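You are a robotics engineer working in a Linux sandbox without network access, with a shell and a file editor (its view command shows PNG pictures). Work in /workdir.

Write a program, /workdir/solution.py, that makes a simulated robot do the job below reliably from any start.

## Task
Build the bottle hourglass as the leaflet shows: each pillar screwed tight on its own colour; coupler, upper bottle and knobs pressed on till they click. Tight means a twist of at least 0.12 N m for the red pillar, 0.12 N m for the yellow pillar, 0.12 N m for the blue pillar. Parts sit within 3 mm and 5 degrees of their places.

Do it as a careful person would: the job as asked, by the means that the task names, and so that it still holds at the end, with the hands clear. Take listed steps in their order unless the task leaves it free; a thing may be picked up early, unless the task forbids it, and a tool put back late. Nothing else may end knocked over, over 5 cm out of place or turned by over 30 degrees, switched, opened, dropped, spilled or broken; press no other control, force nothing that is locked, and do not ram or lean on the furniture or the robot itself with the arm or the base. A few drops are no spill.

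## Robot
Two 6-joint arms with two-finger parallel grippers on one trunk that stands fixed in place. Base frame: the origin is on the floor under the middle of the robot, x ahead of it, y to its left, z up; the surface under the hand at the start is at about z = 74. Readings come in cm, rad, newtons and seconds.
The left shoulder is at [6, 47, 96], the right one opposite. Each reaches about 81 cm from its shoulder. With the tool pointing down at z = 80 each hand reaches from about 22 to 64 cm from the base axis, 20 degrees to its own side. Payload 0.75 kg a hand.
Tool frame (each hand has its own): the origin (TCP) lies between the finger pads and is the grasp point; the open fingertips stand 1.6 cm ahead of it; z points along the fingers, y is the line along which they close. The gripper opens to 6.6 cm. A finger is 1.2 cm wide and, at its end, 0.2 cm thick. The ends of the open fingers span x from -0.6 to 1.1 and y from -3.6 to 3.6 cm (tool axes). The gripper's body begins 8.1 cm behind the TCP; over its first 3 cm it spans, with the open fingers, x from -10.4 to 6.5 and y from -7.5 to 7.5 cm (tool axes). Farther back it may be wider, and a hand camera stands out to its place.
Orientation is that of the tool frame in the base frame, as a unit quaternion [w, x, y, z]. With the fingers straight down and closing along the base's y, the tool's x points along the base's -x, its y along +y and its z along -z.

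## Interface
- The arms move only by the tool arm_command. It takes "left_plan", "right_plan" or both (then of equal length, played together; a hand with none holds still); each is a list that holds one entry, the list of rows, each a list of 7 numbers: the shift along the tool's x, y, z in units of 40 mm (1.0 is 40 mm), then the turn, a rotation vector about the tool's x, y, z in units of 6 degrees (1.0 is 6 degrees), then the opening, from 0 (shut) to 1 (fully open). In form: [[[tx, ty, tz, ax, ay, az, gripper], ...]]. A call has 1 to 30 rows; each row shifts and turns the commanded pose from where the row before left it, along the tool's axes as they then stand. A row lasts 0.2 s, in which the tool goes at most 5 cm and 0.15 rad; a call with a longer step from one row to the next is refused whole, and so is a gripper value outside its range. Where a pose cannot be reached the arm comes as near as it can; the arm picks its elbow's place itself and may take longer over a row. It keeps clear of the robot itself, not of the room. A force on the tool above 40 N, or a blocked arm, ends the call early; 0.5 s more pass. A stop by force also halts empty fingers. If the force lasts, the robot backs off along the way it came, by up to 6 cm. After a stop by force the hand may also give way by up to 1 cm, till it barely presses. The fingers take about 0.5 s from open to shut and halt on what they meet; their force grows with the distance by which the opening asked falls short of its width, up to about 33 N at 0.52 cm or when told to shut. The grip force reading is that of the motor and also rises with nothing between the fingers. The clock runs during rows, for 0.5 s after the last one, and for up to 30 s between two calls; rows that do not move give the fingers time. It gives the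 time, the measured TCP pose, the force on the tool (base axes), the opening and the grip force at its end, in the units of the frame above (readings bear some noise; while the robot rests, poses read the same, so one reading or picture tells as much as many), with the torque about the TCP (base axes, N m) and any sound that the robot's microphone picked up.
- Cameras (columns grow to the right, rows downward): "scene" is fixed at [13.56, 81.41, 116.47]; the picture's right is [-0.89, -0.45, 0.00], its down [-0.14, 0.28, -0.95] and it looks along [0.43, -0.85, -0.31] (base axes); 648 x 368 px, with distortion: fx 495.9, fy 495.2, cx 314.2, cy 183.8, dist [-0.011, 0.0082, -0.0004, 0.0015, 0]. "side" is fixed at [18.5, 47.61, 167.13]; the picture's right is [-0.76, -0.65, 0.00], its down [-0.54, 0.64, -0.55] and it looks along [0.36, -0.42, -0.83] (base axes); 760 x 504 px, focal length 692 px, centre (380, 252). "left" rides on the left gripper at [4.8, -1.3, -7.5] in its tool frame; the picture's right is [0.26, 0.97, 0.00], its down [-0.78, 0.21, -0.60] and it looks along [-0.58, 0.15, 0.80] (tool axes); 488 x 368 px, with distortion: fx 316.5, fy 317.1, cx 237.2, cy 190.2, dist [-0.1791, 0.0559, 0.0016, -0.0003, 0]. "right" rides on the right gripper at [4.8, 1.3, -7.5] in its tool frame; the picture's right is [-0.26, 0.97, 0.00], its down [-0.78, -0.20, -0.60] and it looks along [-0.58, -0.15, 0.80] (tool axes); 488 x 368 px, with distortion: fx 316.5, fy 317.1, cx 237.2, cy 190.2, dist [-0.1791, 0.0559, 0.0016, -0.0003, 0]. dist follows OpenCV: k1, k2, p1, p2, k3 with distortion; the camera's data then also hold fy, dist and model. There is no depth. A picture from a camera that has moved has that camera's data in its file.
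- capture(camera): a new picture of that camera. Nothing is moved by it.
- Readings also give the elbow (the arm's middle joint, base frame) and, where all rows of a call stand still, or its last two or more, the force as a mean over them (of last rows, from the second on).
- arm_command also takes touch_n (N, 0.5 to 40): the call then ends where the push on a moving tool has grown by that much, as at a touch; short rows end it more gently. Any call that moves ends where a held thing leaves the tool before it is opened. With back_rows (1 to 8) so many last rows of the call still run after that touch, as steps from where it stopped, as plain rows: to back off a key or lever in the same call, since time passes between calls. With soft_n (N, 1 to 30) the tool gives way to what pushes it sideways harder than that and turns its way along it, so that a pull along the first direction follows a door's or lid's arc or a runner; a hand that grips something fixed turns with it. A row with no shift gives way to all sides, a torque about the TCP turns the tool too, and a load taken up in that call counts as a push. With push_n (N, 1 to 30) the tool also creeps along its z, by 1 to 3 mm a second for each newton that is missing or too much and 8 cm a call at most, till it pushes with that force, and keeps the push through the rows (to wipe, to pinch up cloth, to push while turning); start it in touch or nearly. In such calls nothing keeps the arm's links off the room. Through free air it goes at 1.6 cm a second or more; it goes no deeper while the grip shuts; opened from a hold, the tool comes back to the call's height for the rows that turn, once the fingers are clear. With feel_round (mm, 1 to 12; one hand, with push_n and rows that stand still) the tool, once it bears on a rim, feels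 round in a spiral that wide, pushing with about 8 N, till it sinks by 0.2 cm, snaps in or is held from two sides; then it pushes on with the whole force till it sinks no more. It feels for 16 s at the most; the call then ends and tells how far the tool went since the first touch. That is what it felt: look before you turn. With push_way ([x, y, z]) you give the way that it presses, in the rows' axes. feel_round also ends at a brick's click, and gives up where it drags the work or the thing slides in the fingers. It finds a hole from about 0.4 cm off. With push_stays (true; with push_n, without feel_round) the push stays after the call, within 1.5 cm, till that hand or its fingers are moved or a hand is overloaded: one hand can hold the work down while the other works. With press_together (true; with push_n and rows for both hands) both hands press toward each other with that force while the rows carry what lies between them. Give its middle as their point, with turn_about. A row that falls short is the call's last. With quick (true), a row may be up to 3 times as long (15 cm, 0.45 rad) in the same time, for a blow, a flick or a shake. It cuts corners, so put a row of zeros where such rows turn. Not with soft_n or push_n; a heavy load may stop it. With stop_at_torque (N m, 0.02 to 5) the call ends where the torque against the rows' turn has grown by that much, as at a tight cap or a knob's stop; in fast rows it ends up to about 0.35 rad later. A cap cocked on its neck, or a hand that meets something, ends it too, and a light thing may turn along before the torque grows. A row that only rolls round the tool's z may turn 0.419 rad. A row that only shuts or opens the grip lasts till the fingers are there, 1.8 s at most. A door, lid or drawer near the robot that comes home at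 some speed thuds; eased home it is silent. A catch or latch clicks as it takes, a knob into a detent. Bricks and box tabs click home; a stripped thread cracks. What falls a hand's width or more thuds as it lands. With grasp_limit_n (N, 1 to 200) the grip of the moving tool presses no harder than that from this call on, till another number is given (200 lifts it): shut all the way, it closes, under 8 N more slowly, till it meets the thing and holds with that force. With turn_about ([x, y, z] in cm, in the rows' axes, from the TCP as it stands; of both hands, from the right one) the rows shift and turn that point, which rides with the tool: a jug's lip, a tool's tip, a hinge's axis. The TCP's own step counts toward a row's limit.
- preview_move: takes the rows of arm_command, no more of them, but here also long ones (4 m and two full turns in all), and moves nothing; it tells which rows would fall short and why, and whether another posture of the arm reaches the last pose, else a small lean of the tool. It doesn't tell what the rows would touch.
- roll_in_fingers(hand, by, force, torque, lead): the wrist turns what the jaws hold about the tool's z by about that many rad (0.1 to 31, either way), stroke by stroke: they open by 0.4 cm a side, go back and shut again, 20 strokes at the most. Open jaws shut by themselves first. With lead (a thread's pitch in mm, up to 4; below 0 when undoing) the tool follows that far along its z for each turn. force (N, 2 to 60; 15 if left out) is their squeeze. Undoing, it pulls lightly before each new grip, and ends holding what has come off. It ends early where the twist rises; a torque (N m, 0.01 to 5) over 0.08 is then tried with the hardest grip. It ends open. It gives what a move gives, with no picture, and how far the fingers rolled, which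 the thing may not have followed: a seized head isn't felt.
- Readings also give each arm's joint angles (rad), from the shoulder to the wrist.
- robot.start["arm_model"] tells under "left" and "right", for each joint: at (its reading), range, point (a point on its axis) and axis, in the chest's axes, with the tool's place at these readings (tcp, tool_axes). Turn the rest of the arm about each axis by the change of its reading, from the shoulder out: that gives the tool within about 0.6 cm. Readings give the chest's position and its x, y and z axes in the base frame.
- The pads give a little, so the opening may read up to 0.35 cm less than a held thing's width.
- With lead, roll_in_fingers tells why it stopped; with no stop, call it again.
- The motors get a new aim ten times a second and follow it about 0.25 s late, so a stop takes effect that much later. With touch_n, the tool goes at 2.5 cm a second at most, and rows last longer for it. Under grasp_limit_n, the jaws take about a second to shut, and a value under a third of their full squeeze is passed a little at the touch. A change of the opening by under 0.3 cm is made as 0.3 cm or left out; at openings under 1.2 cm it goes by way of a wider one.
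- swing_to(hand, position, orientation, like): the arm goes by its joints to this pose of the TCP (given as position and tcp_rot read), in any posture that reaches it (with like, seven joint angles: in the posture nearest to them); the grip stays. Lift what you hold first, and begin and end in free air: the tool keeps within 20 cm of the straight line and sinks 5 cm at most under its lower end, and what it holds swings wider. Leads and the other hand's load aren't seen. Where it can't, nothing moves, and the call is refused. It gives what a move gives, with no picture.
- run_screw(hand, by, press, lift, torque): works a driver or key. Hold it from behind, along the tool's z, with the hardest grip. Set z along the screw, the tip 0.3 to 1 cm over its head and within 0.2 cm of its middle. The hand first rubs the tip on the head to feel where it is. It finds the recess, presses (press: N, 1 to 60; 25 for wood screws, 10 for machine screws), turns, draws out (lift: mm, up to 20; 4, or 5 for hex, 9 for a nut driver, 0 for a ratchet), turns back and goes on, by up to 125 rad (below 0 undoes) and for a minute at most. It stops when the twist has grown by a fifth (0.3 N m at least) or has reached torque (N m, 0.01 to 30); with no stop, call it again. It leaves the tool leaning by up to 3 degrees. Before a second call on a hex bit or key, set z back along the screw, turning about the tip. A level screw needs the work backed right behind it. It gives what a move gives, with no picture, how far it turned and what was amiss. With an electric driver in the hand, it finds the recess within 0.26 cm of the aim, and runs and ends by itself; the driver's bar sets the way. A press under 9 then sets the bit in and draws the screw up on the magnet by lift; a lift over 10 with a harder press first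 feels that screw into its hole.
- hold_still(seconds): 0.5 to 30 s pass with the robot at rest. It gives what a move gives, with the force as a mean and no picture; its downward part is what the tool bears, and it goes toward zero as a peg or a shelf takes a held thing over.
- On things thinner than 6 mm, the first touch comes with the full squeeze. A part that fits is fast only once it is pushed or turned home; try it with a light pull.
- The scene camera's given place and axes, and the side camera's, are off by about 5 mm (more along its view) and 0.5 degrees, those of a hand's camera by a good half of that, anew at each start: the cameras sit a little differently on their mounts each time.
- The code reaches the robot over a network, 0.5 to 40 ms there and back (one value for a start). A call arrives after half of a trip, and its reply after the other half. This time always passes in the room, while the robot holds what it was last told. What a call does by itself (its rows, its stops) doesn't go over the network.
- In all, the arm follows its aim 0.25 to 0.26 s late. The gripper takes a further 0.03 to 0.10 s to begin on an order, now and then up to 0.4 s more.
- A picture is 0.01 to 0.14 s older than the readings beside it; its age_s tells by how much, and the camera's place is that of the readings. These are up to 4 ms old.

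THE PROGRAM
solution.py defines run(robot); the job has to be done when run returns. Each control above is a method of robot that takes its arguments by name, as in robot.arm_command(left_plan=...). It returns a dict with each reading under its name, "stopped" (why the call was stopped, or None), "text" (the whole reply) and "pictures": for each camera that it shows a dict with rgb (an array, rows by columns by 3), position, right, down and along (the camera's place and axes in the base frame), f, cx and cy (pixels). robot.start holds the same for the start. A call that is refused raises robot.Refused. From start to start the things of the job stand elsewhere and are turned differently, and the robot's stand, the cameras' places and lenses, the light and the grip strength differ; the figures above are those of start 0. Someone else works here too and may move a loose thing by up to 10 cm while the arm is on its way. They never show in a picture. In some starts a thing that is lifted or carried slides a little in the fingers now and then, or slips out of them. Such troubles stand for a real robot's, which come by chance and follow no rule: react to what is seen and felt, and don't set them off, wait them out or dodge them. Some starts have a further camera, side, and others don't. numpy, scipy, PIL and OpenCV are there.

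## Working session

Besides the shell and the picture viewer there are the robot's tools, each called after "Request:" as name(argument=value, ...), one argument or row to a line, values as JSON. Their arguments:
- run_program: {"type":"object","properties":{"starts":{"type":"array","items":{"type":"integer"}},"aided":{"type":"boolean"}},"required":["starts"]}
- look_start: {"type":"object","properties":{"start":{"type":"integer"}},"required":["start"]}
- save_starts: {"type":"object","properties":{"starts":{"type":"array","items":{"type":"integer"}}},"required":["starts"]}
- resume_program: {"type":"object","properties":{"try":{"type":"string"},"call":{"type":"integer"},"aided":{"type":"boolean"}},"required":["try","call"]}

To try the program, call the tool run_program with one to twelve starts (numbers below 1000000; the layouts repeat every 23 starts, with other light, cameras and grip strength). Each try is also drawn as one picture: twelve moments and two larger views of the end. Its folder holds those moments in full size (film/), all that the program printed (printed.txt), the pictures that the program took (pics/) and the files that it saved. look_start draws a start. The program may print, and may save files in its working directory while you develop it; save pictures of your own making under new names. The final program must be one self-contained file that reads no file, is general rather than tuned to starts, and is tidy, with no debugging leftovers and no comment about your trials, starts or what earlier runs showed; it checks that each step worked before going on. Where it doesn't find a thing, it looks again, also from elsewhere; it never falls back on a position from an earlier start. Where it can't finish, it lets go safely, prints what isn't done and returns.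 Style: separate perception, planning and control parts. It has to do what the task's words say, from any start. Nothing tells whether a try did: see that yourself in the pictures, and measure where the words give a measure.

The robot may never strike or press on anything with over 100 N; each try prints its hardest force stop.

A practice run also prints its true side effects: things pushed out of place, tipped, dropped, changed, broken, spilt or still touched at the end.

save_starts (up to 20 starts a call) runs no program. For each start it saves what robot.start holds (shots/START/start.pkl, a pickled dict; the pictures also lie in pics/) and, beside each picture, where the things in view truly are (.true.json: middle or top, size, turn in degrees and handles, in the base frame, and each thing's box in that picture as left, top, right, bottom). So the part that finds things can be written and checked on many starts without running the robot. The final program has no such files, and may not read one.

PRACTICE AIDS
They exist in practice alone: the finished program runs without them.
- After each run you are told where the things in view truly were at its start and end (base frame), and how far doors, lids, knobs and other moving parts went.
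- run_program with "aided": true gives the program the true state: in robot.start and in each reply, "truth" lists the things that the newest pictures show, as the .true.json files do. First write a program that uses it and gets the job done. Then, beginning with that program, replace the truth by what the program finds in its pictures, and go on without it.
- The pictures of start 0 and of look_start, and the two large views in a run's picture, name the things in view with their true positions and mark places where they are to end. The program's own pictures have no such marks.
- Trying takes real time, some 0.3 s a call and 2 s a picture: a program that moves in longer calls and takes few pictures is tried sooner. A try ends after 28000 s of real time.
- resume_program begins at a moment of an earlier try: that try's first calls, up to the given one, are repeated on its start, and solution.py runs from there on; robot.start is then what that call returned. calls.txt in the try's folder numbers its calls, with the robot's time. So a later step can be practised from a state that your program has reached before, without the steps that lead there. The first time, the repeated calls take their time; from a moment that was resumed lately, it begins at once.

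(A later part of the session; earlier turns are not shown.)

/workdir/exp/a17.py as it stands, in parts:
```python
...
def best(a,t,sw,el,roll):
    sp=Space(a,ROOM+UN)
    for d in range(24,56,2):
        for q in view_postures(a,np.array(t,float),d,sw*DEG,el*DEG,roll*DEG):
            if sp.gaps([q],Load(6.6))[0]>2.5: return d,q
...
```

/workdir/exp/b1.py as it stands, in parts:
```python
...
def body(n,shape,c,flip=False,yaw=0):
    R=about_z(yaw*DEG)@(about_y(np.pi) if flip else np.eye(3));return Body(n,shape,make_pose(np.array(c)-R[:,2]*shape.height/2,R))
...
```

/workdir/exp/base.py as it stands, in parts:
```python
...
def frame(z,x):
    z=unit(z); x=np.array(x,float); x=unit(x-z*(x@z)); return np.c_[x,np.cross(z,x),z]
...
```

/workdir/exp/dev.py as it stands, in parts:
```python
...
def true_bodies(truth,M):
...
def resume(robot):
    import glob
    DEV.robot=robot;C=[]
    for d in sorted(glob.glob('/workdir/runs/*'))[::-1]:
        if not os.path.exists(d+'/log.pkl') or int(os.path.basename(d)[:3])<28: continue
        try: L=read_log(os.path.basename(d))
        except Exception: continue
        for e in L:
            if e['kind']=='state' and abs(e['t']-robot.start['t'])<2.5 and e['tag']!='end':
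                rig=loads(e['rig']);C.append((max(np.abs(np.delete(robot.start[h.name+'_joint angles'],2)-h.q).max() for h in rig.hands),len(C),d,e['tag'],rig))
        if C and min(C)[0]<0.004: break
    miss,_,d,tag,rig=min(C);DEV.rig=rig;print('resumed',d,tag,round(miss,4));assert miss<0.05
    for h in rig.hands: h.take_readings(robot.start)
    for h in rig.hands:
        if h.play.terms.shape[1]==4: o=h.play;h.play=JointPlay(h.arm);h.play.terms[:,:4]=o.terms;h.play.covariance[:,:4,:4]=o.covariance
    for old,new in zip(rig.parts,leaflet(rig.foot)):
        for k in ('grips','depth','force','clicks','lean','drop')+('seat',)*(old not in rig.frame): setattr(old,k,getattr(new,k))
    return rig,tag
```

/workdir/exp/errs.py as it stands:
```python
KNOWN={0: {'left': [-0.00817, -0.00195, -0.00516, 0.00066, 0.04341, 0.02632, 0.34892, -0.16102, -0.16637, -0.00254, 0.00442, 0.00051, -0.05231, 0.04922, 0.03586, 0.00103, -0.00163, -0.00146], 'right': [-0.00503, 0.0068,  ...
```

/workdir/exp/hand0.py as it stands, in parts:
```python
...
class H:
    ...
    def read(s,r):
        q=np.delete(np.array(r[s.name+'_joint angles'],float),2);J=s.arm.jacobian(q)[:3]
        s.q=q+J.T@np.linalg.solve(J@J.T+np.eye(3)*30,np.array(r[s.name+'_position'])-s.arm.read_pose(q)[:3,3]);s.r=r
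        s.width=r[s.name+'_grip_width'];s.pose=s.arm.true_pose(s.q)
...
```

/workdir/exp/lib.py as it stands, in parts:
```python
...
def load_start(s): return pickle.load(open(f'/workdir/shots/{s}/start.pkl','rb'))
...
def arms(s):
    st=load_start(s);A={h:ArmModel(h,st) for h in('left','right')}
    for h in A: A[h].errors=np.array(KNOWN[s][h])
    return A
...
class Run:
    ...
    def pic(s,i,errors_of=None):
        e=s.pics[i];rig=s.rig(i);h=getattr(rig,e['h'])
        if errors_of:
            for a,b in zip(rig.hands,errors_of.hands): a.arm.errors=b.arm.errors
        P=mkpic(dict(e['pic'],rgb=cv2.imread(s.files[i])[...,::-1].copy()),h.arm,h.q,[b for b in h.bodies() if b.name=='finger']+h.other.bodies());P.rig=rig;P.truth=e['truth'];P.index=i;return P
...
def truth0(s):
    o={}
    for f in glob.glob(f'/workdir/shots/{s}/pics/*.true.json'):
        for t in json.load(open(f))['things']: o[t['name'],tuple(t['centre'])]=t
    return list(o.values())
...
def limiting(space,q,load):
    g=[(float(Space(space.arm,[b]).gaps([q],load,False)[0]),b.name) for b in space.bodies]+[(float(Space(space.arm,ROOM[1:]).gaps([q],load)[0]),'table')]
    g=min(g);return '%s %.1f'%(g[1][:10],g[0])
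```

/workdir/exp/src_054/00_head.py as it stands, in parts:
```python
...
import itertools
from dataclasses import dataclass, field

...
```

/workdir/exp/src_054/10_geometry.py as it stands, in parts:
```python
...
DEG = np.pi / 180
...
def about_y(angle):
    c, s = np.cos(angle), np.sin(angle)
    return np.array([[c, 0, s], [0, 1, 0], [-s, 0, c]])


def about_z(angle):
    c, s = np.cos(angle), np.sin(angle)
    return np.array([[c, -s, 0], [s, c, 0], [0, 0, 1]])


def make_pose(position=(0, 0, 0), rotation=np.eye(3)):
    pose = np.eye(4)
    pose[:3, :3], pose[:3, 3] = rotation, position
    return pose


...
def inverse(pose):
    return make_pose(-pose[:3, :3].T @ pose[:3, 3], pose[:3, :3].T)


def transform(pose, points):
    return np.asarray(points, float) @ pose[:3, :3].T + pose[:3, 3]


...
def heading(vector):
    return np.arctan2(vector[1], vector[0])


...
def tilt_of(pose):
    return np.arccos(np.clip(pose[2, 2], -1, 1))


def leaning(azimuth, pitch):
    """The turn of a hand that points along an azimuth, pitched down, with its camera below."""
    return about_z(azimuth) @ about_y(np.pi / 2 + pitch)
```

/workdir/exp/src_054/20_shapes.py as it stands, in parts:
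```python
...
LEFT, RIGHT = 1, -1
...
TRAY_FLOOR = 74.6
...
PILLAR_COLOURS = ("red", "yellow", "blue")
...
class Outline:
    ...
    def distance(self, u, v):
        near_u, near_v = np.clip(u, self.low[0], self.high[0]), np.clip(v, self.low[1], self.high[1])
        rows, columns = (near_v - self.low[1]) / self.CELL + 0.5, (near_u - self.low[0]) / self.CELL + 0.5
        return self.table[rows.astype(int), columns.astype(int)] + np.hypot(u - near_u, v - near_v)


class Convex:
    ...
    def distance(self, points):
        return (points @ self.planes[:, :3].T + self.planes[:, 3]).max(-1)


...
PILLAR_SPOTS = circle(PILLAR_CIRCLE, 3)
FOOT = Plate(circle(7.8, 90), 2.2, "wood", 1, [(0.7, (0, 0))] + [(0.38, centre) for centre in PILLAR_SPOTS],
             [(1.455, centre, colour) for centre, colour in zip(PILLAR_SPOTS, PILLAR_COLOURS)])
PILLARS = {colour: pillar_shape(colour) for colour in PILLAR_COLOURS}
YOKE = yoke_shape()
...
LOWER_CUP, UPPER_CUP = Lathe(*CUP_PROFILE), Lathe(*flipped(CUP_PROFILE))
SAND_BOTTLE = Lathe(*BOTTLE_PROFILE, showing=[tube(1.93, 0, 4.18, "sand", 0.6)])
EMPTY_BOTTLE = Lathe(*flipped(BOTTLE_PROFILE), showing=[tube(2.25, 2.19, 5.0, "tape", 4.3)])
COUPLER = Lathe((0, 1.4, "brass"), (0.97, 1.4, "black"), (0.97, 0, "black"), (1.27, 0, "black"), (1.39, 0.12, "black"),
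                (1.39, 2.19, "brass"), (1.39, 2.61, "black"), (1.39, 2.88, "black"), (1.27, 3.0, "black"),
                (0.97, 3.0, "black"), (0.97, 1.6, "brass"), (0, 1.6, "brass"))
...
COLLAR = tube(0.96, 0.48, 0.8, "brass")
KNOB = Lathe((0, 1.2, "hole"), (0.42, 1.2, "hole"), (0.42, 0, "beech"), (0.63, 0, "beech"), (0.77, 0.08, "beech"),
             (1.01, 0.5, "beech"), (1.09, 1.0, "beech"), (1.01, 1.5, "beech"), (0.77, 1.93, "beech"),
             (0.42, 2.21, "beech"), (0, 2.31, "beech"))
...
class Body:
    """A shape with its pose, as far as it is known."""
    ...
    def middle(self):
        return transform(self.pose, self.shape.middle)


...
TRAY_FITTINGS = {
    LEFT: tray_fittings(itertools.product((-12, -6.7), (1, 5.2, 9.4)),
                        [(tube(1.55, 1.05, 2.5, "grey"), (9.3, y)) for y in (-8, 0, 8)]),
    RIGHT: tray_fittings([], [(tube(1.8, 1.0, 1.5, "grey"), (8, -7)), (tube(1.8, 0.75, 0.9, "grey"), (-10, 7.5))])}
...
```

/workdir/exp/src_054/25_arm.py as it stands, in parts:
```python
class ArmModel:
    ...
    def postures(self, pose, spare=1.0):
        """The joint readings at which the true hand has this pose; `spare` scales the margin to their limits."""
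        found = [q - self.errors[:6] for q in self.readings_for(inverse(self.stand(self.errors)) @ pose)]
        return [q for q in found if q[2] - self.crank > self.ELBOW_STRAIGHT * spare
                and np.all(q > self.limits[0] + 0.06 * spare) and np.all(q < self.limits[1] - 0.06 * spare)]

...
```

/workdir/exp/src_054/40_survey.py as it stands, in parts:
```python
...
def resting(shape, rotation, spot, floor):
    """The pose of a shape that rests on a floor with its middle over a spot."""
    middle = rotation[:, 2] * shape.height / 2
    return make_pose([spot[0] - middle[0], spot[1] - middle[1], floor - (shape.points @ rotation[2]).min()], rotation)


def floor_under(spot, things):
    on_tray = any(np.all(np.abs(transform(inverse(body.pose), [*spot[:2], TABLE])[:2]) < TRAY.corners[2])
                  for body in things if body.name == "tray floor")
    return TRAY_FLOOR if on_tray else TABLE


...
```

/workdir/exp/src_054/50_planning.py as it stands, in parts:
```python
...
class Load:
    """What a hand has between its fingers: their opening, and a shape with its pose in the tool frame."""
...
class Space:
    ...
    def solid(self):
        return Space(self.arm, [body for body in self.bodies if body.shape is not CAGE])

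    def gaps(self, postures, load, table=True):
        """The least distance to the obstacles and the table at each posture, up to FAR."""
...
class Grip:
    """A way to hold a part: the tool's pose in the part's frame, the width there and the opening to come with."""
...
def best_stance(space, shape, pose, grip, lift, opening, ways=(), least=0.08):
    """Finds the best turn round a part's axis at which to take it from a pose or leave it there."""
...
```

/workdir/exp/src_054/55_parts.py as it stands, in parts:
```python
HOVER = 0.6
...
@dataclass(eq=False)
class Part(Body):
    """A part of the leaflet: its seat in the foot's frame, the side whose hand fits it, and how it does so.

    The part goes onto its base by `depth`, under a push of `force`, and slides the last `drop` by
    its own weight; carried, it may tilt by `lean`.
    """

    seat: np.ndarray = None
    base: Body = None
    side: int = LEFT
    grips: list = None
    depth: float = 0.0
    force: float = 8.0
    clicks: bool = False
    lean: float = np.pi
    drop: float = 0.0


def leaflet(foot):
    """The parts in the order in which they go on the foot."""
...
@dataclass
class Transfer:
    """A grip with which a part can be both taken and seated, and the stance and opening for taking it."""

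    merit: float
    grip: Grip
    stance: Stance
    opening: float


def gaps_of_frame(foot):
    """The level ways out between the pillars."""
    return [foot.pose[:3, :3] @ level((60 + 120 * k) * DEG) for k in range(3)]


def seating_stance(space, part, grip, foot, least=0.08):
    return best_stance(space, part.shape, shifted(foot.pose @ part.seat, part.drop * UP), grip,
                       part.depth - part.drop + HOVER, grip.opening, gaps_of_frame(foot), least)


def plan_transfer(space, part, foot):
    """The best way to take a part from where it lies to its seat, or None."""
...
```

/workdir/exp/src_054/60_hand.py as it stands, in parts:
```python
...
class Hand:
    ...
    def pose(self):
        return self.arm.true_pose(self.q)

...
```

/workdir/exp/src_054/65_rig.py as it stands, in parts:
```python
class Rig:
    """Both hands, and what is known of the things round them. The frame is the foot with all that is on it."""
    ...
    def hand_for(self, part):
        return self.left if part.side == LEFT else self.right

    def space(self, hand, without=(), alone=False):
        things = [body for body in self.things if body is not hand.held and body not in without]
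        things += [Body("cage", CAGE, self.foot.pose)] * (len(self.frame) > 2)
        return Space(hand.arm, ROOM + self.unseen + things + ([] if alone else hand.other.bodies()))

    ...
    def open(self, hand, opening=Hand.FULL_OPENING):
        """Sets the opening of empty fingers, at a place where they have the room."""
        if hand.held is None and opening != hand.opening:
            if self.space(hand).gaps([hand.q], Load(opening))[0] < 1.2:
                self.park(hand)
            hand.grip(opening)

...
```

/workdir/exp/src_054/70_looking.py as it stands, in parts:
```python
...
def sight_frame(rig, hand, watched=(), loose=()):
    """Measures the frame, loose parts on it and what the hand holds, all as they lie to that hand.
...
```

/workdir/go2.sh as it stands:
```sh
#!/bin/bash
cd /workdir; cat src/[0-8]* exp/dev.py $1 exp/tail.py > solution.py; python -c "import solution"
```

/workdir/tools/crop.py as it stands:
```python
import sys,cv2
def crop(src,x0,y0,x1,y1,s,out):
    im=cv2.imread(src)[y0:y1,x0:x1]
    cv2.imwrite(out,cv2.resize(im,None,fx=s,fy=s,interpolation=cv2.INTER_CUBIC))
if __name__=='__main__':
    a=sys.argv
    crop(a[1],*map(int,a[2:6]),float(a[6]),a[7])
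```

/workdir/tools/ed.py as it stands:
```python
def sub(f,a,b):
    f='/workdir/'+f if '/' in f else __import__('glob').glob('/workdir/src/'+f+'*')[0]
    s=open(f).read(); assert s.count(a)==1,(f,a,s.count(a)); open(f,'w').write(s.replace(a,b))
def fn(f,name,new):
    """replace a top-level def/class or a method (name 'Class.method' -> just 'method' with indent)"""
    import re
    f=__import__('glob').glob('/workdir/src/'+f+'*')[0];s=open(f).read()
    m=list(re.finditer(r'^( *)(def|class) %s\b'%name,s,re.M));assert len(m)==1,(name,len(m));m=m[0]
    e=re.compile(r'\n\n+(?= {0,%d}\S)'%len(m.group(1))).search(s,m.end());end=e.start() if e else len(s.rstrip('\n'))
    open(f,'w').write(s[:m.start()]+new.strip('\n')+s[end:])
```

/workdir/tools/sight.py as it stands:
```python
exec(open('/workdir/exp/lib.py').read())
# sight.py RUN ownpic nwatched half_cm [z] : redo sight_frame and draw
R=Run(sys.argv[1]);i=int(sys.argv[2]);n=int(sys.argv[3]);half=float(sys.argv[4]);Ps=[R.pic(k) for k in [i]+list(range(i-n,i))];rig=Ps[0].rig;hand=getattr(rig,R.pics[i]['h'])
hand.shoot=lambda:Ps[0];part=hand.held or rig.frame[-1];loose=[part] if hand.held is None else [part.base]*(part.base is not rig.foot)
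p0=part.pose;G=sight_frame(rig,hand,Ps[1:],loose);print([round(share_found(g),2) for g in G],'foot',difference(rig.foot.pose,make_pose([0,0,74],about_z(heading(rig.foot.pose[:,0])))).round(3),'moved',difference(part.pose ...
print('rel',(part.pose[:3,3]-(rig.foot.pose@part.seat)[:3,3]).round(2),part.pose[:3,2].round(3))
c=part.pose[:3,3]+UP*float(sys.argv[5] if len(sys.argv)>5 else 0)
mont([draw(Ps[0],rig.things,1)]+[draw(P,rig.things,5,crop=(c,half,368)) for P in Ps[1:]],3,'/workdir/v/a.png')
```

View /workdir/v/a.png

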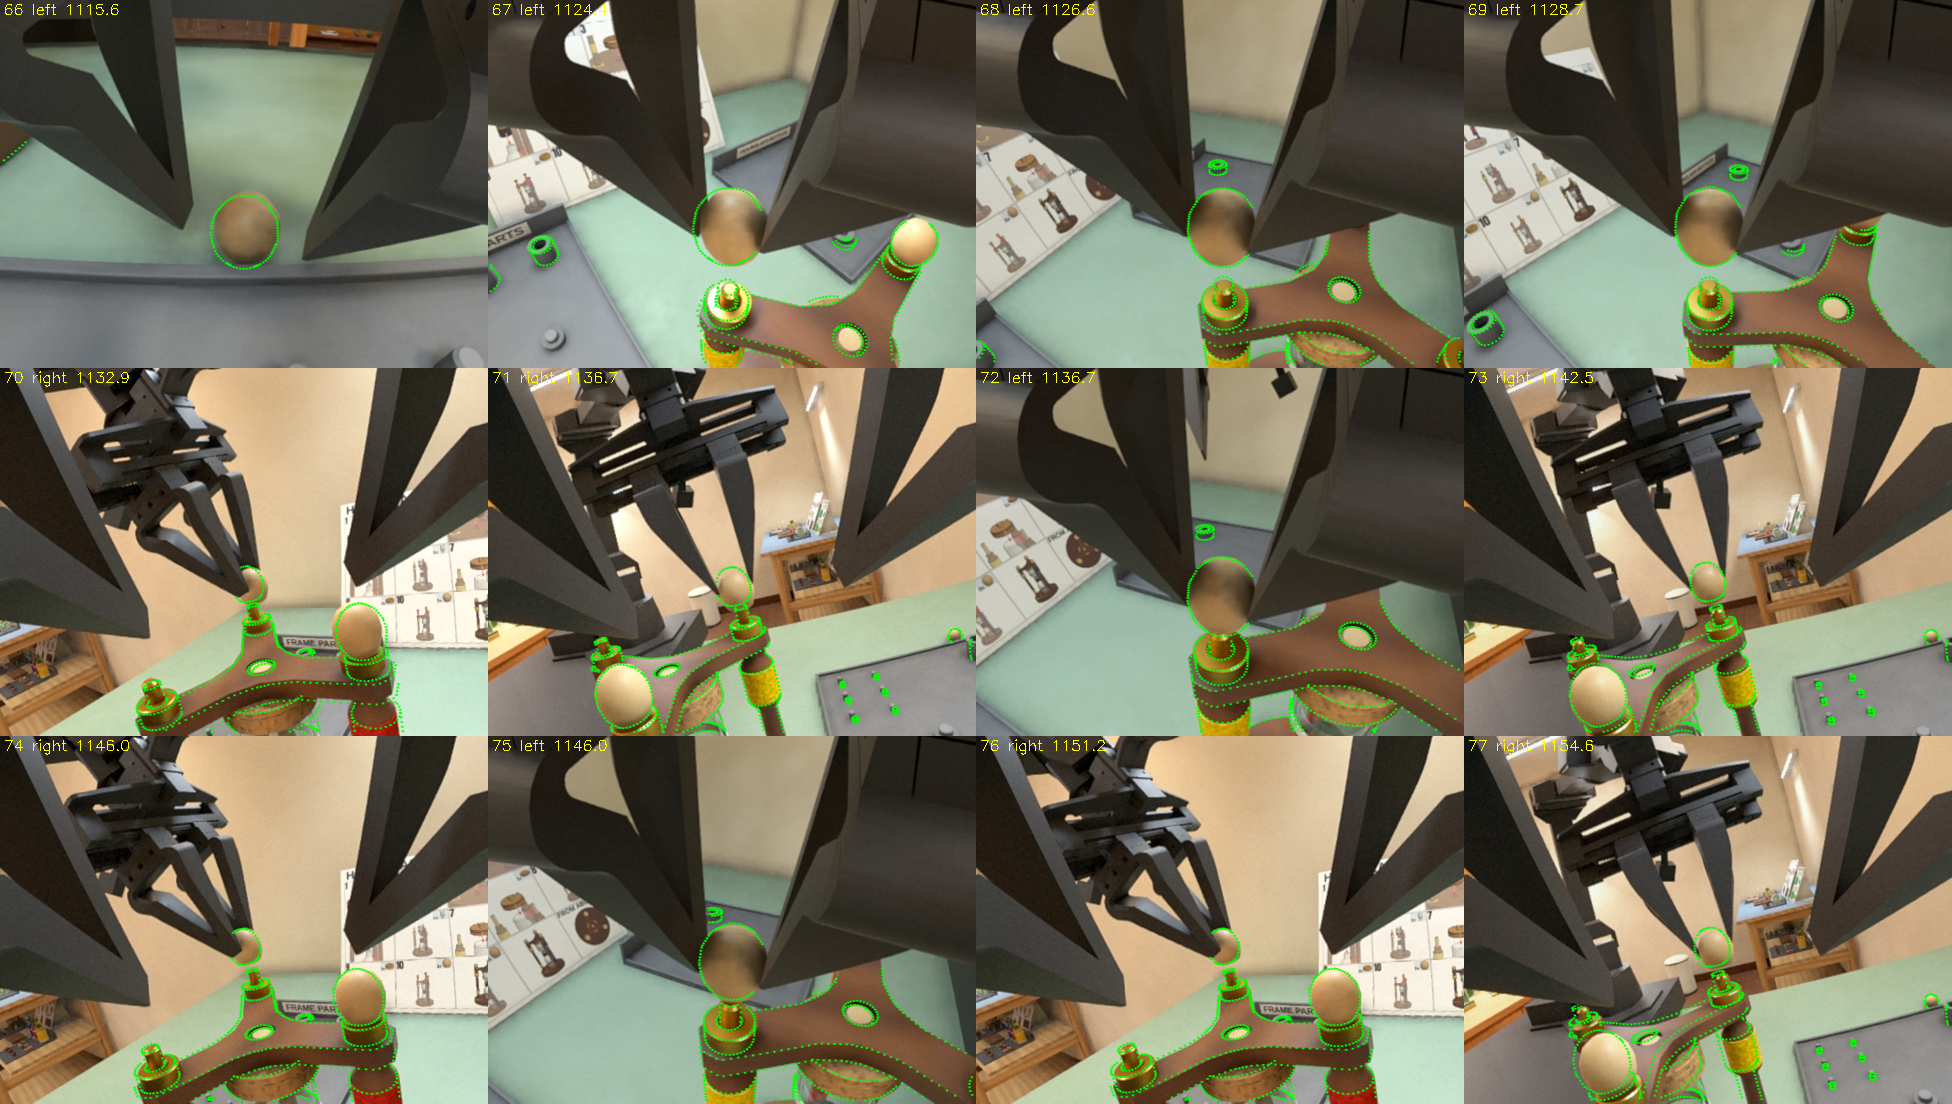

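```bash
cd /workdir; python tools/sight.py 053_start0 7 2 4; python tools/sight.py 054_start0 3 2 4; python - <<'E'
exec(open('/workdir/exp/lib.py').read())
# share of the frame in own-camera-only pictures at bring
for run in('050_start0','054_start0','047_start0','049_start0'):
    R=Run(run);last=None;o=[]
    for i,e in enumerate(R.pics):
        rig=R.rig(i);h=getattr(rig,e['h'])
        if h.held is not None and h.held.name!=last:
            last=h.held.name;P=R.pic(i);rig=P.rig;h=getattr(rig,e['h']);h.shoot=lambda:P;G=sight_frame(rig,h)
            o.append((last[:9],[(len(g.support),round(float(g.support.mean()),2)) for g in G]))
    print(run,o)
E
```

```text
[np.float64(0.69), np.float64(0.25), np.float64(0.72)] foot [32.21  5.57  0.02  0.   -0.   -0.  ] moved [ 0.   -0.02  0.02 -0.   -0.01  0.  ]
rel [-0.08 -0.21  1.87] [-0.01 -0.01  1.  ]
[np.float64(0.72), np.float64(0.72), np.float64(0.74)] foot [32.23  5.69  0.04  0.   -0.   -0.  ] moved [-0.01  0.03  0.01  0.01  0.    0.  ]
rel [0.11 0.24 2.04] [-0.   -0.02  1.  ]
050_start0 [('coupler', [(377, 0.8), (170, 0.63)]), ('empty bot', [(86, 0.76), (553, 0.68)]), ('upper cup', [(256, 0.78), (190, 0.76)])]
054_start0 [('upper cup', [(254, 0.78), (190, 0.75)]), ('yoke', [(271, 0.79), (140, 0.82)]), ('collar on', [(140, 0.73), (112, 0.67)]), ('collar on', [(378, 0.71), (109, 0.67)]), ('collar on', [(838, 0.67), (111, 0.65)]), ('knob on t', [(186, 0.63), (77, 0.83)]), ('knob on t', [(358, 0.72), (69, 0.94)]), ('knob on t', [(635, 0.54), (74, 0.92)])]
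047_start0 [('lower cup', [(51, 0.86), (311, 0.61)]), ('sand bott', [(241, 0.84), (203, 0.8)]), ('coupler', [(377, 0.82), (173, 0.62)]), ('empty bot', [(72, 0.84), (548, 0.65)])]
049_start0 [('coupler', [(375, 0.82), (171, 0.63)]), ('empty bot', [(94, 0.78), (559, 0.67)]), ('upper cup', [(327, 0.78), (189, 0.77)]), ('yoke', [(289, 0.8), (137, 0.4)])]
```

```bash
cd /workdir; cat > exp/k4.py <<'E'
exec(open('/workdir/exp/lib.py').read())
from multiprocessing import Pool
def world(s):
    st=load_start(0);rob=type('R',(),{'start':st})();rig=Rig(rob);A=arms(0)
    for h in rig.hands: h.arm.errors=A[h.name].errors
    B=true_bodies(truth0(s) if not any('tray' in t['name'] or 'leaflet' in t['name'] for t in truth0(s)) else [t for t in truth0(s) if 'tray' not in t['name'] and 'leaflet' not in t['name']],np.eye(4))
    for b in B:
        if b.shape is FOOT: rig.foot.pose=make_pose([32,4.5,74],b.pose[:3,:3]);continue
        p=next((p for p in rig.parts if p.shape is b.shape and p.pose is None),None)
        if p: p.pose=b.pose
    P={p.name[:3]:p.pose[:3,3] for p in rig.parts[:3]};yaw=heading(P['blu']-P['yel'])-np.pi/2
    T=make_pose([*P['red'][:2],74],about_z(yaw))@make_pose([-9.3,0,0])
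    rig.trays=[Body(b.name,b.shape,T@b.pose) for b in TRAY_FITTINGS[1]]
    return rig
def job(s):
    rig=world(s);o=[]
    for p in rig.parts:
        if p.pose is None: o.append(p.name[:4]+'?');continue
        h=rig.hand_for(p);t=time.time();T=plan_transfer(rig.space(h,[p],alone=True),p,rig.foot)
        tl=round(tilt_of(p.pose)/DEG)
        if T is None or T.stance.merit<0.1 or tl>5: o.append('%s%s%s:%s'%(p.name[:5],'(%d)'%tl*(tl>5),p.middle[:2].round(0),'NONE' if T is None else '%.2f/%.2f'%(T.stance.merit,T.merit)))
        p.pose=rig.foot.pose@p.seat;rig.frame.append(p)
    return s,o
if __name__=='__main__':
    with Pool(2) as P:
        for s,o in P.imap(job,[int(a) for a in sys.argv[1:]] or range(23)): print(s,*o,flush=True)
E
time OMP_NUM_THREADS=1 python exp/k4.py
```

```text
0 red p[65. 24.]:NONE yello[65. 16.]:NONE blue [65. 32.]:NONE lower[ 56. -39.]:NONE sand [ 58. -21.]:NONE coupl[ 65. -36.]:NONE empty[ 61. -30.]:NONE upper[ 44. -35.]:NONE yoke[53. 18.]:NONE colla[56. 34.]:NONE colla[52. 30.]:NONE colla[59. 28.]:NONE knob [60. 21.]:NONE knob [39. 24.]:NONE knob [65. 38.]:NONE
1 red p[65. 24.]:NONE yello[65. 16.]:NONE blue [65. 32.]:NONE lower[ 49. -39.]:NONE sand [ 56. -29.]:NONE coupl[ 46. -23.]:NONE empty[ 58. -38.]:NONE upper[ 41. -34.]:NONE yoke[53. 18.]:NONE colla[39. 27.]:NONE colla[62. 28.]:NONE colla[62. 20.]:NONE knob [53. 35.]:NONE knob [57. 32.]:NONE knob [47. 27.]:NONE
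2 red p[64. 18.]:NONE yello[65. 10.]:NONE blue [64. 26.]:NONE lower[ 45. -31.]:NONE sand [ 56. -34.]:NONE coupl[ 53. -27.]:NONE empty[ 50. -41.]:NONE upper[ 41. -39.]:NONE yoke[53. 12.]:NONE colla[42. 19.]:NONE colla[53. 34.]:NONE colla[47. 24.]:NONE knob [57. 22.]:NONE knob [61.  9.]:NONE knob [55. 27.]:NONE
3 red p[65. 23.]:NONE yello[65. 15.]:NONE blue [65. 31.]:NONE lower[ 47. -19.]:NONE sand [ 60. -27.]:NONE coupl[ 50. -27.]:NONE empty[ 43. -28.]:NONE upper[ 40. -35.]:NONE yoke[53. 18.]:NONE colla[39. 12.]:NONE colla[49. 30.]:NONE colla[68. 38.]:NONE knob [60. 24.]:NONE knob (99)[34. 36.]:NONE knob [54. 33.]:NONE
4 red p[65. 19.]:NONE yello[65. 11.]:NONE blue [65. 27.]:NONE lower[ 42. -30.]:NONE sand [ 65. -26.]:NONE coupl[ 54. -32.]:NONE empty[ 60. -35.]:NONE upper[ 45. -40.]:NONE yoke[53. 14.]:NONE colla[56.  5.]:NONE colla[52. 22.]:NONE colla[56. 29.]:NONE knob [43. 14.]:NONE knob [61. 23.]:NONE knob [42.  5.]:NONE
5 red p[65. 24.]:NONE yello[65. 16.]:NONE blue [65. 32.]:NONE lower[ 41. -31.]:NONE sand [ 61. -26.]:NONE coupl[ 53. -29.]:NONE empty[ 53. -37.]:NONE upper[ 45. -39.]:NONE yoke[53. 18.]:NONE colla[58. 28.]:NONE colla[60. 16.]:NONE colla[44. 38.]:NONE knob (120)[34. 28.]:NONE knob [43. 18.]:NONE knob [61. 35.]:NONE
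6 red p[65. 24.]:NONE yello[65. 16.]:NONE blue [65. 32.]:NONE lower[ 62. -21.]:NONE sand [ 53. -22.]:NONE coupl[ 49. -34.]:NONE empty[ 58. -36.]:NONE upper[ 42. -30.]:NONE yoke[53. 18.]:NONE colla[39. 22.]:NONE colla[43. 26.]:NONE colla[55. 29.]:NONE knob [43. 18.]:NONE knob [60. 17.]:NONE knob [60. 34.]:NONE
7 red p[65. 14.]:NONE yello[65.  6.]:NONE blue [65. 22.]:NONE lower[ 41. -26.]:NONE sand [ 60. -36.]:NONE coupl[ 51. -30.]:NONE empty[ 51. -43.]:NONE upper[ 43. -44.]:NONE yoke[53.  8.]:NONE colla[53. 18.]:NONE colla[54. 28.]:NONE colla[43. 13.]:NONE knob [49. 25.]:NONE knob [61. 16.]:NONE knob [61. 11.]:NONE
8 red p[65. 19.]:NONE yello[65. 11.]:NONE blue [65. 27.]:NONE lower[ 44. -32.]:NONE sand [ 54. -41.]:NONE coupl(90)[ 37. -44.]:NONE empty[ 57. -27.]:NONE upper[ 47. -40.]:NONE yoke[53. 14.]:NONE colla[60. 27.]:NONE colla[39. 20.]:NONE colla[42.  8.]:NONE knob (81)[61. 39.]:NONE knob (99)[67. 38.]:NONE knob [55. 29.]:NONE
9 red p[66. 26.]:NONE yello[66. 18.]:NONE blue [66. 34.]:NONE lower[ 47. -28.]:NONE sand [ 62. -20.]:NONE coupl[ 54. -37.]:NONE empty[ 60. -28.]:NONE upper[ 47. -37.]:NONE yoke[54. 21.]:NONE colla[61. 32.]:NONE colla[40. 23.]:NONE colla[62. 25.]:NONE knob [45. 17.]:NONE knob [43. 36.]:NONE knob [56. 33.]:NONE
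10 red p[64. 25.]:NONE yello[64. 17.]:NONE blue [64. 33.]:NONE lower[ 53. -22.]:NONE sand [ 61. -25.]:NONE coupl[ 63. -18.]:NONE empty[ 56. -39.]:NONE upper[ 43. -35.]:NONE yoke[52. 20.]:NONE colla[52. 35.]:NONE colla[41. 21.]:NONE colla[59. 22.]:NONE knob [57. 30.]:NONE knob [44. 28.]:NONE knob [42. 13.]:NONE
11 red p[65. 24.]:NONE yello[65. 16.]:NONE blue [65. 32.]:NONE lower[ 46. -17.]:NONE sand [ 58. -22.]:NONE coupl[ 53. -31.]:NONE empty[ 61. -31.]:NONE upper[ 41. -35.]:NONE yoke[53. 18.]:NONE colla[39. 20.]:NONE colla[68. 28.]:NONE colla[47. 35.]:NONE knob [54. 29.]:NONE knob [63. 20.]:NONE knob [40. 38.]:NONE
12 red p[65. 24.]:NONE yello[65. 16.]:NONE blue [65. 32.]:NONE lower[ 39. -18.]:NONE sand [ 54. -34.]:NONE coupl[ 40. -26.]:NONE empty[ 50. -17.]:NONE upper[ 43. -32.]:NONE yoke[53. 18.]:NONE colla[47. 38.]:NONE colla[65. 10.]:NONE colla[39. 25.]:NONE knob [39. 30.]:NONE knob [61. 26.]:NONE knob [67. 28.]:NONE
13 red p[65. 19.]:NONE yello[65. 11.]:NONE blue [65. 27.]:NONE lower[ 46. -22.]:NONE sand [ 60. -23.]:NONE coupl[ 52. -36.]:NONE empty[ 61. -32.]:NONE upper[ 44. -40.]:NONE yoke[53. 14.]:NONE colla[58. 28.]:NONE colla[51. 33.]:NONE colla[52. 26.]:NONE knob [39. 29.]:NONE knob [62. 15.]:NONE knob [42. 15.]:NONE
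14 red p[65. 24.]:NONE yello[65. 16.]:NONE blue [64. 32.]:NONE lower[ 50. -38.]:NONE sand [ 57. -21.]:NONE coupl[ 63. -28.]:NONE empty[ 49. -20.]:NONE upper[ 42. -35.]:NONE yoke[53. 18.]:NONE colla[50. 37.]:NONE colla[50. 30.]:NONE colla[59. 32.]:NONE knob [60. 22.]:NONE knob (99)[42. 39.]:NONE knob [58. 28.]:NONE
15 red p[70. 19.]:NONE yello[70. 11.]:NONE blue [70. 27.]:NONE lower[ 56. -21.]:NONE sand [ 65. -28.]:NONE coupl[ 53. -40.]:NONE empty[ 61. -37.]:NONE upper[ 47. -37.]:NONE yoke[58. 14.]:NONE colla[66. 20.]:NONE colla[64. 30.]:NONE colla[50. 33.]:NONE knob [60. 29.]:NONE knob [61. 22.]:NONE knob [44. 25.]:NONE
16 red p[64. 24.]:NONE yello[64. 16.]:NONE blue [64. 32.]:NONE lower[ 56. -17.]:NONE sand [ 64. -20.]:NONE coupl(90)[ 36. -17.]:NONE empty[ 61. -30.]:NONE upper[ 46. -34.]:NONE yoke[52. 18.]:NONE colla[54. 30.]:NONE colla[51. 38.]:NONE colla[61. 25.]:NONE knob (120)[63. 43.]:NONE knob [59. 20.]:NONE knob [58. 35.]:NONE
17 red p[65. 24.]:NONE yello[65. 16.]:NONE blue [65. 32.]:NONE lower[ 50. -13.]:NONE sand [ 46. -24.]:NONE coupl[ 66. -26.]:NONE empty[ 58. -30.]:NONE upper[ 47. -32.]:NONE yoke[53. 18.]:NONE colla[61. 33.]:NONE colla[56. 32.]:NONE colla[43. 22.]:NONE knob [61. 27.]:NONE knob [60. 18.]:NONE knob (81)[61. 44.]:NONE
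18 red p[66. 23.]:NONE yello[65. 15.]:NONE blue [66. 31.]:NONE lower[ 51. -36.]:NONE sand [ 55. -24.]:NONE coupl[ 62. -29.]:NONE empty[ 47. -27.]:NONE upper[ 41. -38.]:NONE yoke[53. 17.]:NONE colla[44. 18.]:NONE colla[40. 30.]:NONE colla[40. 38.]:NONE knob [57. 33.]:NONE knob [55. 27.]:NONE knob [62. 28.]:NONE
19 red p[62. 17.]:NONE yello[61.  9.]:NONE blue [63. 25.]:NONE lower(7)[ 40. -26.]:NONE sand [ 60. -30.]:NONE coupl[ 55. -26.]:NONE empty[ 56. -40.]:NONE upper[ 46. -41.]:NONE yoke[50. 13.]:NONE colla[44. 29.]:NONE colla[39. 17.]:NONE colla[64. 21.]:NONE knob [49. 30.]:NONE knob [51. 24.]:NONE knob [57. 25.]:NONE
20 red p[62. 26.]:NONE yello[62. 18.]:NONE blue [63. 34.]:NONE lower[ 48. -24.]:NONE sand [ 57. -24.]:NONE coupl[ 65. -26.]:NONE empty[ 57. -34.]:NONE upper[ 45. -38.]:NONE yoke[50. 21.]:NONE colla[39. 17.]:NONE colla[40. 24.]:NONE colla[41. 38.]:NONE knob [44. 32.]:NONE knob [54. 36.]:NONE knob [62. 12.]:NONE
21 red p[65. 24.]:NONE yello[65. 16.]:NONE blue [65. 32.]:NONE lower(23)[ 39. -14.]:NONE sand [ 56. -17.]:NONE coupl[ 55. -32.]:NONE empty[ 62. -32.]:NONE upper[ 45. -30.]:NONE yoke[53. 18.]:NONE colla[40. 38.]:NONE colla[62. 28.]:NONE colla[43. 21.]:NONE knob [60. 21.]:NONE knob [40. 10.]:NONE knob [53. 38.]:NONE
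22 red p[71. 23.]:NONE yello[71. 15.]:NONE blue [71. 31.]:NONE lower[ 52. -19.]:NONE sand [ 58. -28.]:NONE coupl[ 50. -26.]:NONE empty[ 63. -34.]:NONE upper[ 45. -37.]:NONE yoke[59. 17.]:NONE colla[61. 26.]:NONE colla[52. 34.]:NONE colla[48. 12.]:NONE knob [45. 22.]:NONE knob [47. 38.]:NONE knob [66. 18.]:NONE
real	0m57.164s
user	1m49.040s
sys	0m1.174s
```

```bash
cd /workdir; sed -i 's/rig=Rig(rob);A=arms(0)/rig=Rig(rob);rig.unseen=[];A=arms(0)/' exp/k4.py; time OMP_NUM_THREADS=1 python exp/k4.py
```

```text
0
1
2
3 colla[68. 38.]:0.06/0.60 knob (99)[34. 36.]:0.41/0.57
4 colla[56.  5.]:NONE knob [42.  5.]:NONE
5 knob (120)[34. 28.]:0.49/0.59
6 lower[ 62. -21.]:-0.06/0.11
7
8 coupl(90)[ 37. -44.]:0.09/0.45 colla[42.  8.]:0.05/0.59 knob (81)[61. 39.]:0.52/0.61 knob (99)[67. 38.]:NONE
9
10
11
12 colla[65. 10.]:NONE
13
14 knob (99)[42. 39.]:0.46/0.57
15
16 coupl(90)[ 36. -17.]:0.66/0.63 knob (120)[63. 43.]:NONE
17 coupl[ 66. -26.]:NONE knob (81)[61. 44.]:0.53/0.61
18
19 lower(7)[ 40. -26.]:0.80/1.23
20 knob [62. 12.]:NONE
21 lower(23)[ 39. -14.]:0.71/1.09
22 colla[48. 12.]:0.09/0.61
real	3m32.445s
user	6m53.995s
sys	0m0.153s
```

```bash
cd /workdir; cat > exp/k5.py <<'E'
exec(open('/workdir/exp/k4.py').read().split("if __name__")[0])
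for s,i in eval(sys.argv[1]):
    rig=world(s)
    p=min([p for p in rig.parts],key=lambda p:np.linalg.norm(p.middle[:2]-i))
    for o in rig.parts[:rig.parts.index(p)]: o.pose=rig.foot.pose@o.seat;rig.frame.append(o)
    h=rig.hand_for(p);sp=rig.space(h,[p],alone=True);print(s,p.name,p.pose[:3,3],p.pose[:3,2],'tray',transform(inverse(rig.trays[0].pose),p.middle))
    for g in p.grips:
        Q=[q for a in np.arange(48)*np.pi/24 for q in h.arm.postures(p.pose@make_pose(rotation=about_z(a))@g.pose)]
        G=np.minimum(sp.solid.gaps(Q,Load(g.opening)),sp.solid.gaps(Q,Load(g.width))) if Q else []
        a=best_stance(sp,p.shape,p.pose,g,2.0,g.opening);b=seating_stance(sp,p,g,rig.foot)
        print('  ',round(np.arcsin(-g.pose[2,2])/DEG),len(Q),limiting(sp,Q[np.argmax(G)],Load(g.opening)) if Q else '',a and round(a.merit,2),b and round(b.merit,2))
E
python exp/k5.py '[(4,(56,5)),(4,(42,5)),(8,(67,38)),(12,(65,10)),(16,(63,43)),(17,(66,-26)),(20,(62,12))]'
```

```text
4 collar on the red pillar [55.6  4.7 74. ] [0. 0. 1.] tray [ -0.1 -14.3   0.4]
   70 11 tray wall -0.2 None 0.63
   60 24 tray wall 0.1 None 0.55
   80 0  None 0.63
   50 27 tray wall -0.0 None 0.48
4 knob on the blue pillar [42.    4.9  73.94] [0. 0. 1.] tray [-13.7 -14.1   1.1]
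   65 57 foot 0.0 None 0.52
   55 53 foot 0.1 None 0.45
   75 69 tray wall 0.0 None 0.55
   45 49 tray wall 0.0 None 0.45
   35 44 tray wall 0.0 None 0.35
   25 39 table -1.1 None 0.34
   15 32 table -2.8 None 0.41
   5 24 table -4.4 None 0.44
8 knob on the yellow pillar [66.02 39.03 75.18] [ 0.67 -0.72 -0.16] tray [11.1 19.2  1. ]
   65 0  None 0.52
   55 0  None 0.45
   75 0  None 0.55
   45 0  None 0.44
   35 0  None 0.35
   25 0  None 0.33
   15 0  None 0.5
   5 0  None 0.48
12 collar on the yellow pillar [65.2  9.9 74. ] [0. 0. 1.] tray [  9.5 -14.1   0.4]
   70 0  None 0.63
   60 0  None 0.55
   80 0  None 0.63
   50 13 tray floor -0.3 None 0.48
16 knob on the red pillar [62.73 42.06 75.68] [ 0.58  0.64 -0.5 ] tray [ 8.3 19.3  1.1]
   65 0  None 0.52
   55 0  None 0.45
   75 0  None 0.55
   45 0  None 0.4
   35 0  None 0.35
   25 0  None 0.37
   15 0  None 0.5
   5 10 table -0.4 None 0.54
17 coupler [ 66.2 -26.4  74.6] [0. 0. 1.] tray [ 10.5 -50.4   2.1]
   27 27 empty bott -1.3 None 0.15
   25 26 empty bott -1.2 None 0.21
   30 27 empty bott -1.2 None None
   22 26 empty bott -0.9 None 0.27
20 knob on the blue pillar [61.9  11.8  74.05] [0. 0. 1.] tray [ 10.13 -13.98   1.2 ]
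   65 17 tray wall -0.1 None 0.52
   55 23 tray wall -0.1 None 0.45
   75 0  None 0.55
   45 28 tray wall -0.1 None 0.44
   35 26 tray wall -0.0 None 0.35
   25 23 table -1.0 None 0.35
   15 18 table -2.7 None 0.42
   5 7 table -4.3 None 0.45
```

```bash
cd /workdir; python - <<'E'
exec(open('/workdir/tools/ed.py').read())
fn('50','grips','''
def grips(spot, pitches, width, opening, depth=0.0, azimuth=0.0, across=0.35, drawback=0.0):
    """Grips on a spot of a part, `depth` ahead of the TCP and `across` along its x; the first pitch is liked best."""
    return [Grip(make_pose(spot, leaning(azimuth, pitch * DEG)) @ make_pose([-across, 0, -depth]),
                 width, opening, drawback + 0.004 * abs(pitch - pitches[0])) for pitch in pitches]
''')
fn('55','Part','''
class Part(Body):
    """A part of the leaflet: its seat in the foot's frame, the side whose hand fits it, and how it does so.

    `grips` serve for fitting it and `handles` for only moving it. The part goes onto its base by `depth`, under
    a push of `force`, and slides the last `drop` by its own weight; carried, it may tilt by `lean`.
    """

    seat: np.ndarray = None
    base: Body = None
    side: int = LEFT
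    grips: list = None
    handles: list = None
    depth: float = 0.0
    force: float = 8.0
    clicks: bool = False
    lean: float = np.pi
    drop: float = 0.0
''')
fn('55','leaflet','''
def handles(height, width, depth):
    """Grips round a turned part at a height, from all directions."""
    return grips([0, 0, height], (0, 20, -20, 40, -40, 55, -55, 70, -70, 85, -85), width, min(width + 1.4, 6.6), depth)


def leaflet(foot):
    """The parts in the order in which they go on the foot."""
    parts = []

    def add(name, shape, height, base, side, holds, spare_holds, depth, spot=(0, 0), **push):
        parts.append(Part(name, shape, None, make_pose([*spot, height]), base, side, holds, spare_holds, depth, **push))
        return parts[-1]

    steep, posts = (60, 50, 70, 40, 80), list(zip(PILLAR_COLOURS, PILLAR_SPOTS))
    holds = (grips([0, 0, 10.3], (25, 15, 35, 45), 1.3, 3.4, 0.2)
             + grips([0, 0, 10.3], (25, 12, 38), 1.3, 3.4, 0.95, drawback=0.4))
    pillars = [add(f"{colour} pillar", PILLARS[colour], 1.75, foot, LEFT, holds, handles(10.3, 1.3, 0.95), 0.45, spot)
               for colour, spot in posts]
    holds = [grip for y in (2.45, -2.45) for grip in grips([0.15, y, 2.5], (29, 27, 32), 0.4, 1.3, 0.6)]
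    cup = add("lower cup", LOWER_CUP, 1.35, foot, RIGHT, holds, handles(1.6, 5.25, 1.1), 0.85)
    holds = grips([0, 0, 8.1], (20, 10, 30), 1.7, 2.6, 0.3)
    sand = add("sand bottle", SAND_BOTTLE, 2.64, cup, RIGHT, holds, handles(3.6, 4.2, 0.6), 1.0, lean=0.5)
    holds = grips([0, 0, 2.1], (27, 25, 30, 22), 2.6, 3.3, 0.9)
    coupler = add("coupler", COUPLER, 10.24, sand, RIGHT, holds, handles(1.5, 2.6, 0.9), 1.4, force=29, clicks=True)
    holds = grips([0, 0, 7.9], steep, 4.2, 5.2, 0.6)
    empty = add("empty bottle", EMPTY_BOTTLE, 11.84, coupler, RIGHT, holds, handles(5.4, 4.2, 0.6), 1.4, force=29, clicks=True)
    holds = grips([0, 0, 1.95], steep, 1.2, 2.6, 1.25)
    lid = add("upper cup", UPPER_CUP, 19.84, empty, RIGHT, holds, handles(0.8, 5.25, 1.25), 1.0)
    holds = [grip for way in (0, np.pi) for grip in grips([2.9, 0, 0.5], (65, 55, 75, 45, 85), 2.1, 3.6, 1.25, way)]
    add("yoke", YOKE, 21.34, lid, LEFT, holds, holds, 2.8)
    holds = (grips([0, 0, 0.35], (70, 60, 80, 50), 1.8, 3.2, 1.44, across=0.6)
             + grips([0, 0, 0.42], (55, 48, 42, 65), 1.8, 2.6, 1.44, across=0.78, drawback=0.3))
    for (colour, spot), pillar in zip(posts, pillars):
        add(f"collar on the {colour} pillar", COLLAR, 22.34, pillar, LEFT, holds, holds, 1.8, spot, drop=0.4)
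    holds = (grips([0, 0, 1.1], (65, 55, 75, 45, 35, 25, 15, 5), 2.0, 3.4, 1.05)
             + grips([0, 0, 1.05], (60, 50, 42, 70), 2.0, 2.9, 1.25, across=0.65, drawback=0.3))
    for (colour, spot), pillar in zip(posts, pillars):
        add(f"knob on the {colour} pillar", KNOB, 23.14, pillar, LEFT, holds, handles(1.05, 2.0, 1.15), 1.0, spot,
            force=29, clicks=True)
    return parts
''')
fn('55','Transfer','''
class Transfer:
    """The grip, stance and opening for taking a part, and where to rest it if it cannot go to its seat at once."""

    merit: float
    grip: Grip
    stance: Stance
    opening: float
    rest: np.ndarray = None
''')
fn('55','plan_transfer','''
def takings(space, part, pose, holds, foot):
    """The ways to take a part from a pose by each of some grips, with the fingers wide open where there is room."""
    on_frame = np.linalg.norm((pose - foot.pose)[:2, 3]) < FOOT.radius
    lift = part.depth + HOVER if on_frame else 3.0 if part.shape.height > 12 else 2.0
    for grip in holds:
        found = []
        for opening in (min(max(grip.opening, grip.width + 1.9), 6.6), grip.opening):
            stance = best_stance(space, part.shape, pose, grip, lift, opening, gaps_of_frame(foot) * int(on_frame))
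            if stance is not None:
                found.append(Transfer(0.5 * stance.merit - grip.drawback + 0.1 * (opening - grip.opening), grip, stance, opening))
                if stance.merit > 0.5:
                    break
        if found:
            yield max(found, key=lambda transfer: transfer.merit)


def transfers(space, part, pose, foot):
    """The ways to take a part from a pose straight to its seat."""
    for transfer in takings(space, part, pose, part.grips, foot):
        seating = seating_stance(space, part, transfer.grip, foot)
        if seating is not None:
            transfer.merit += seating.merit
            yield transfer


def resting_places(space, part):
    """Poses in which a part can rest at a handy, free spot: standing, then tilted as it is, then lying."""
    spots = np.array(list(itertools.product(range(32, 61), part.side * np.arange(8, 46), [TRAY_FLOOR + 0.3])))
    room = np.min([shape.distance(transform(into, spots)) for body, (shape, into) in zip(space.bodies, space.obstacles)
                   if body.name != "tray floor"], axis=0) - max(part.shape.radius, part.shape.height / 2)
    merits = np.minimum(room, 5) - 0.15 * np.abs(np.linalg.norm((spots - space.arm.shoulder)[:, :2], axis=1) - 44)
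    standing = [np.eye(3)] * (part.shape not in PILLARS.values())
    tilts = [tilt_of(part.pose)] * int(part.shape is KNOB and tilt_of(part.pose) > 1) or [np.pi / 2]
    lying = [about_z(k * np.pi / 4) @ about_y(tilt) for tilt in tilts for k in range(8) if part.shape is not YOKE]
    for _ in range(2):
        spot = spots[np.argmax(merits)]
        merits[np.linalg.norm(spots - spot, axis=1) < 7] = -np.inf
        for rotation in standing + lying:
            yield resting(part.shape, rotation, spot, floor_under(spot, space.bodies))


def resting_stance(space, part, pose, grip):
    return best_stance(space, part.shape, pose, grip, 2.0, min(grip.width + 1.2, 6.6))


def plan_transfer(space, part, foot):
    """The best way to take a part from where it lies to its seat or, failing that, to a better rest; or None."""
    direct = max(transfers(space, part, part.pose, foot), key=lambda transfer: transfer.merit, default=None)
    if direct is not None:
        return direct
    moves = sorted(takings(space, part, part.pose, part.handles, foot), key=lambda transfer: -transfer.merit)
    halfway = None
    for pose in resting_places(space, part) if moves else []:
        move = next((move for move in moves if resting_stance(space, part, pose, move.grip)), None)
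        if move is not None and any(transfers(space, part, pose, foot)):
            return replace(move, rest=pose)
        if move is not None and halfway is None and tilt_of(pose) < tilt_of(part.pose) - 1:
            halfway = replace(move, rest=pose)
    return halfway
''')
sub('00','from dataclasses import dataclass, field','from dataclasses import dataclass, field, replace')
sub('exp/dev.py',"'lean','drop')","'lean','drop','handles')")
E
sed -i "s/'NONE' if T is None else '%.2f\/%.2f'%(T.stance.merit,T.merit)/'NONE' if T is None else '%.2f\/%.2f'%(T.stance.merit,T.merit)+('' if T.rest is None else ' REST %s %s %.0fs'%(T.rest[:3,3].round(0),T.rest[:3,2].round(1),time.time()-t))/; s/if T is None or T.stance.merit<0.1 or tl>5/if T is None or T.rest is not None or T.stance.merit<0.1 or tl>5 or T.grip.drawback>=0.3/" exp/k4.py; time OMP_NUM_THREADS=1 python exp/k4.py 4 8 12 16 17 20
```

```text
4 knob [42.  5.]:0.13/0.39
8 coupl(90)[ 37. -44.]:0.09/0.45 knob (81)[61. 39.]:0.52/0.61 knob (99)[67. 38.]:0.43/0.10 REST [49. 45. 75.] [ 1.   0.  -0.2] 1s
12 colla[65. 10.]:NONE knob [67. 28.]:0.54/0.69
16 coupl(90)[ 36. -17.]:0.66/0.63 knob (120)[63. 43.]:0.73/0.26 REST [49. 45. 76.] [ 0.9  0.  -0.5] 1s
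17 coupl[ 66. -26.]:0.28/-0.09 REST [ 50. -45.  74.] [0. 0. 1.] 1s knob (81)[61. 44.]:0.53/0.61
20 knob [62. 12.]:0.03/0.40
real	1m9.906s
user	2m11.813s
sys	0m0.188s
```

```bash
cd /workdir; sed -i 's/part.side \* np.arange(8, 46)/part.side * np.arange(8, 43)/' src/55_parts.py; python exp/k5.py '[(12,(65,10))]'; python tools/crop.py shots/12/pics/000_scene.png 150 130 400 290 4 v/a.png; ls shots/12/pics
```

```text
12 collar on the yellow pillar [65.2  9.9 74. ] [0. 0. 1.] tray [  9.5 -14.1   0.4]
   70 0  None 0.57
   60 0  None 0.53
   80 0  None 0.57
   50 13 tray floor -0.3 None 0.53
   55 4 tray wall -0.2 None 0.53
   48 13 tray wall -0.1 None 0.53
   42 17 stand -0.2 None 0.45
   65 0  None 0.54
000_left.json
000_left.png
000_left.true.json
000_right.json
000_right.png
000_right.true.json
000_scene.json
000_scene.png
000_scene.true.json
000_side.json
000_side.png
000_side.true.json
```

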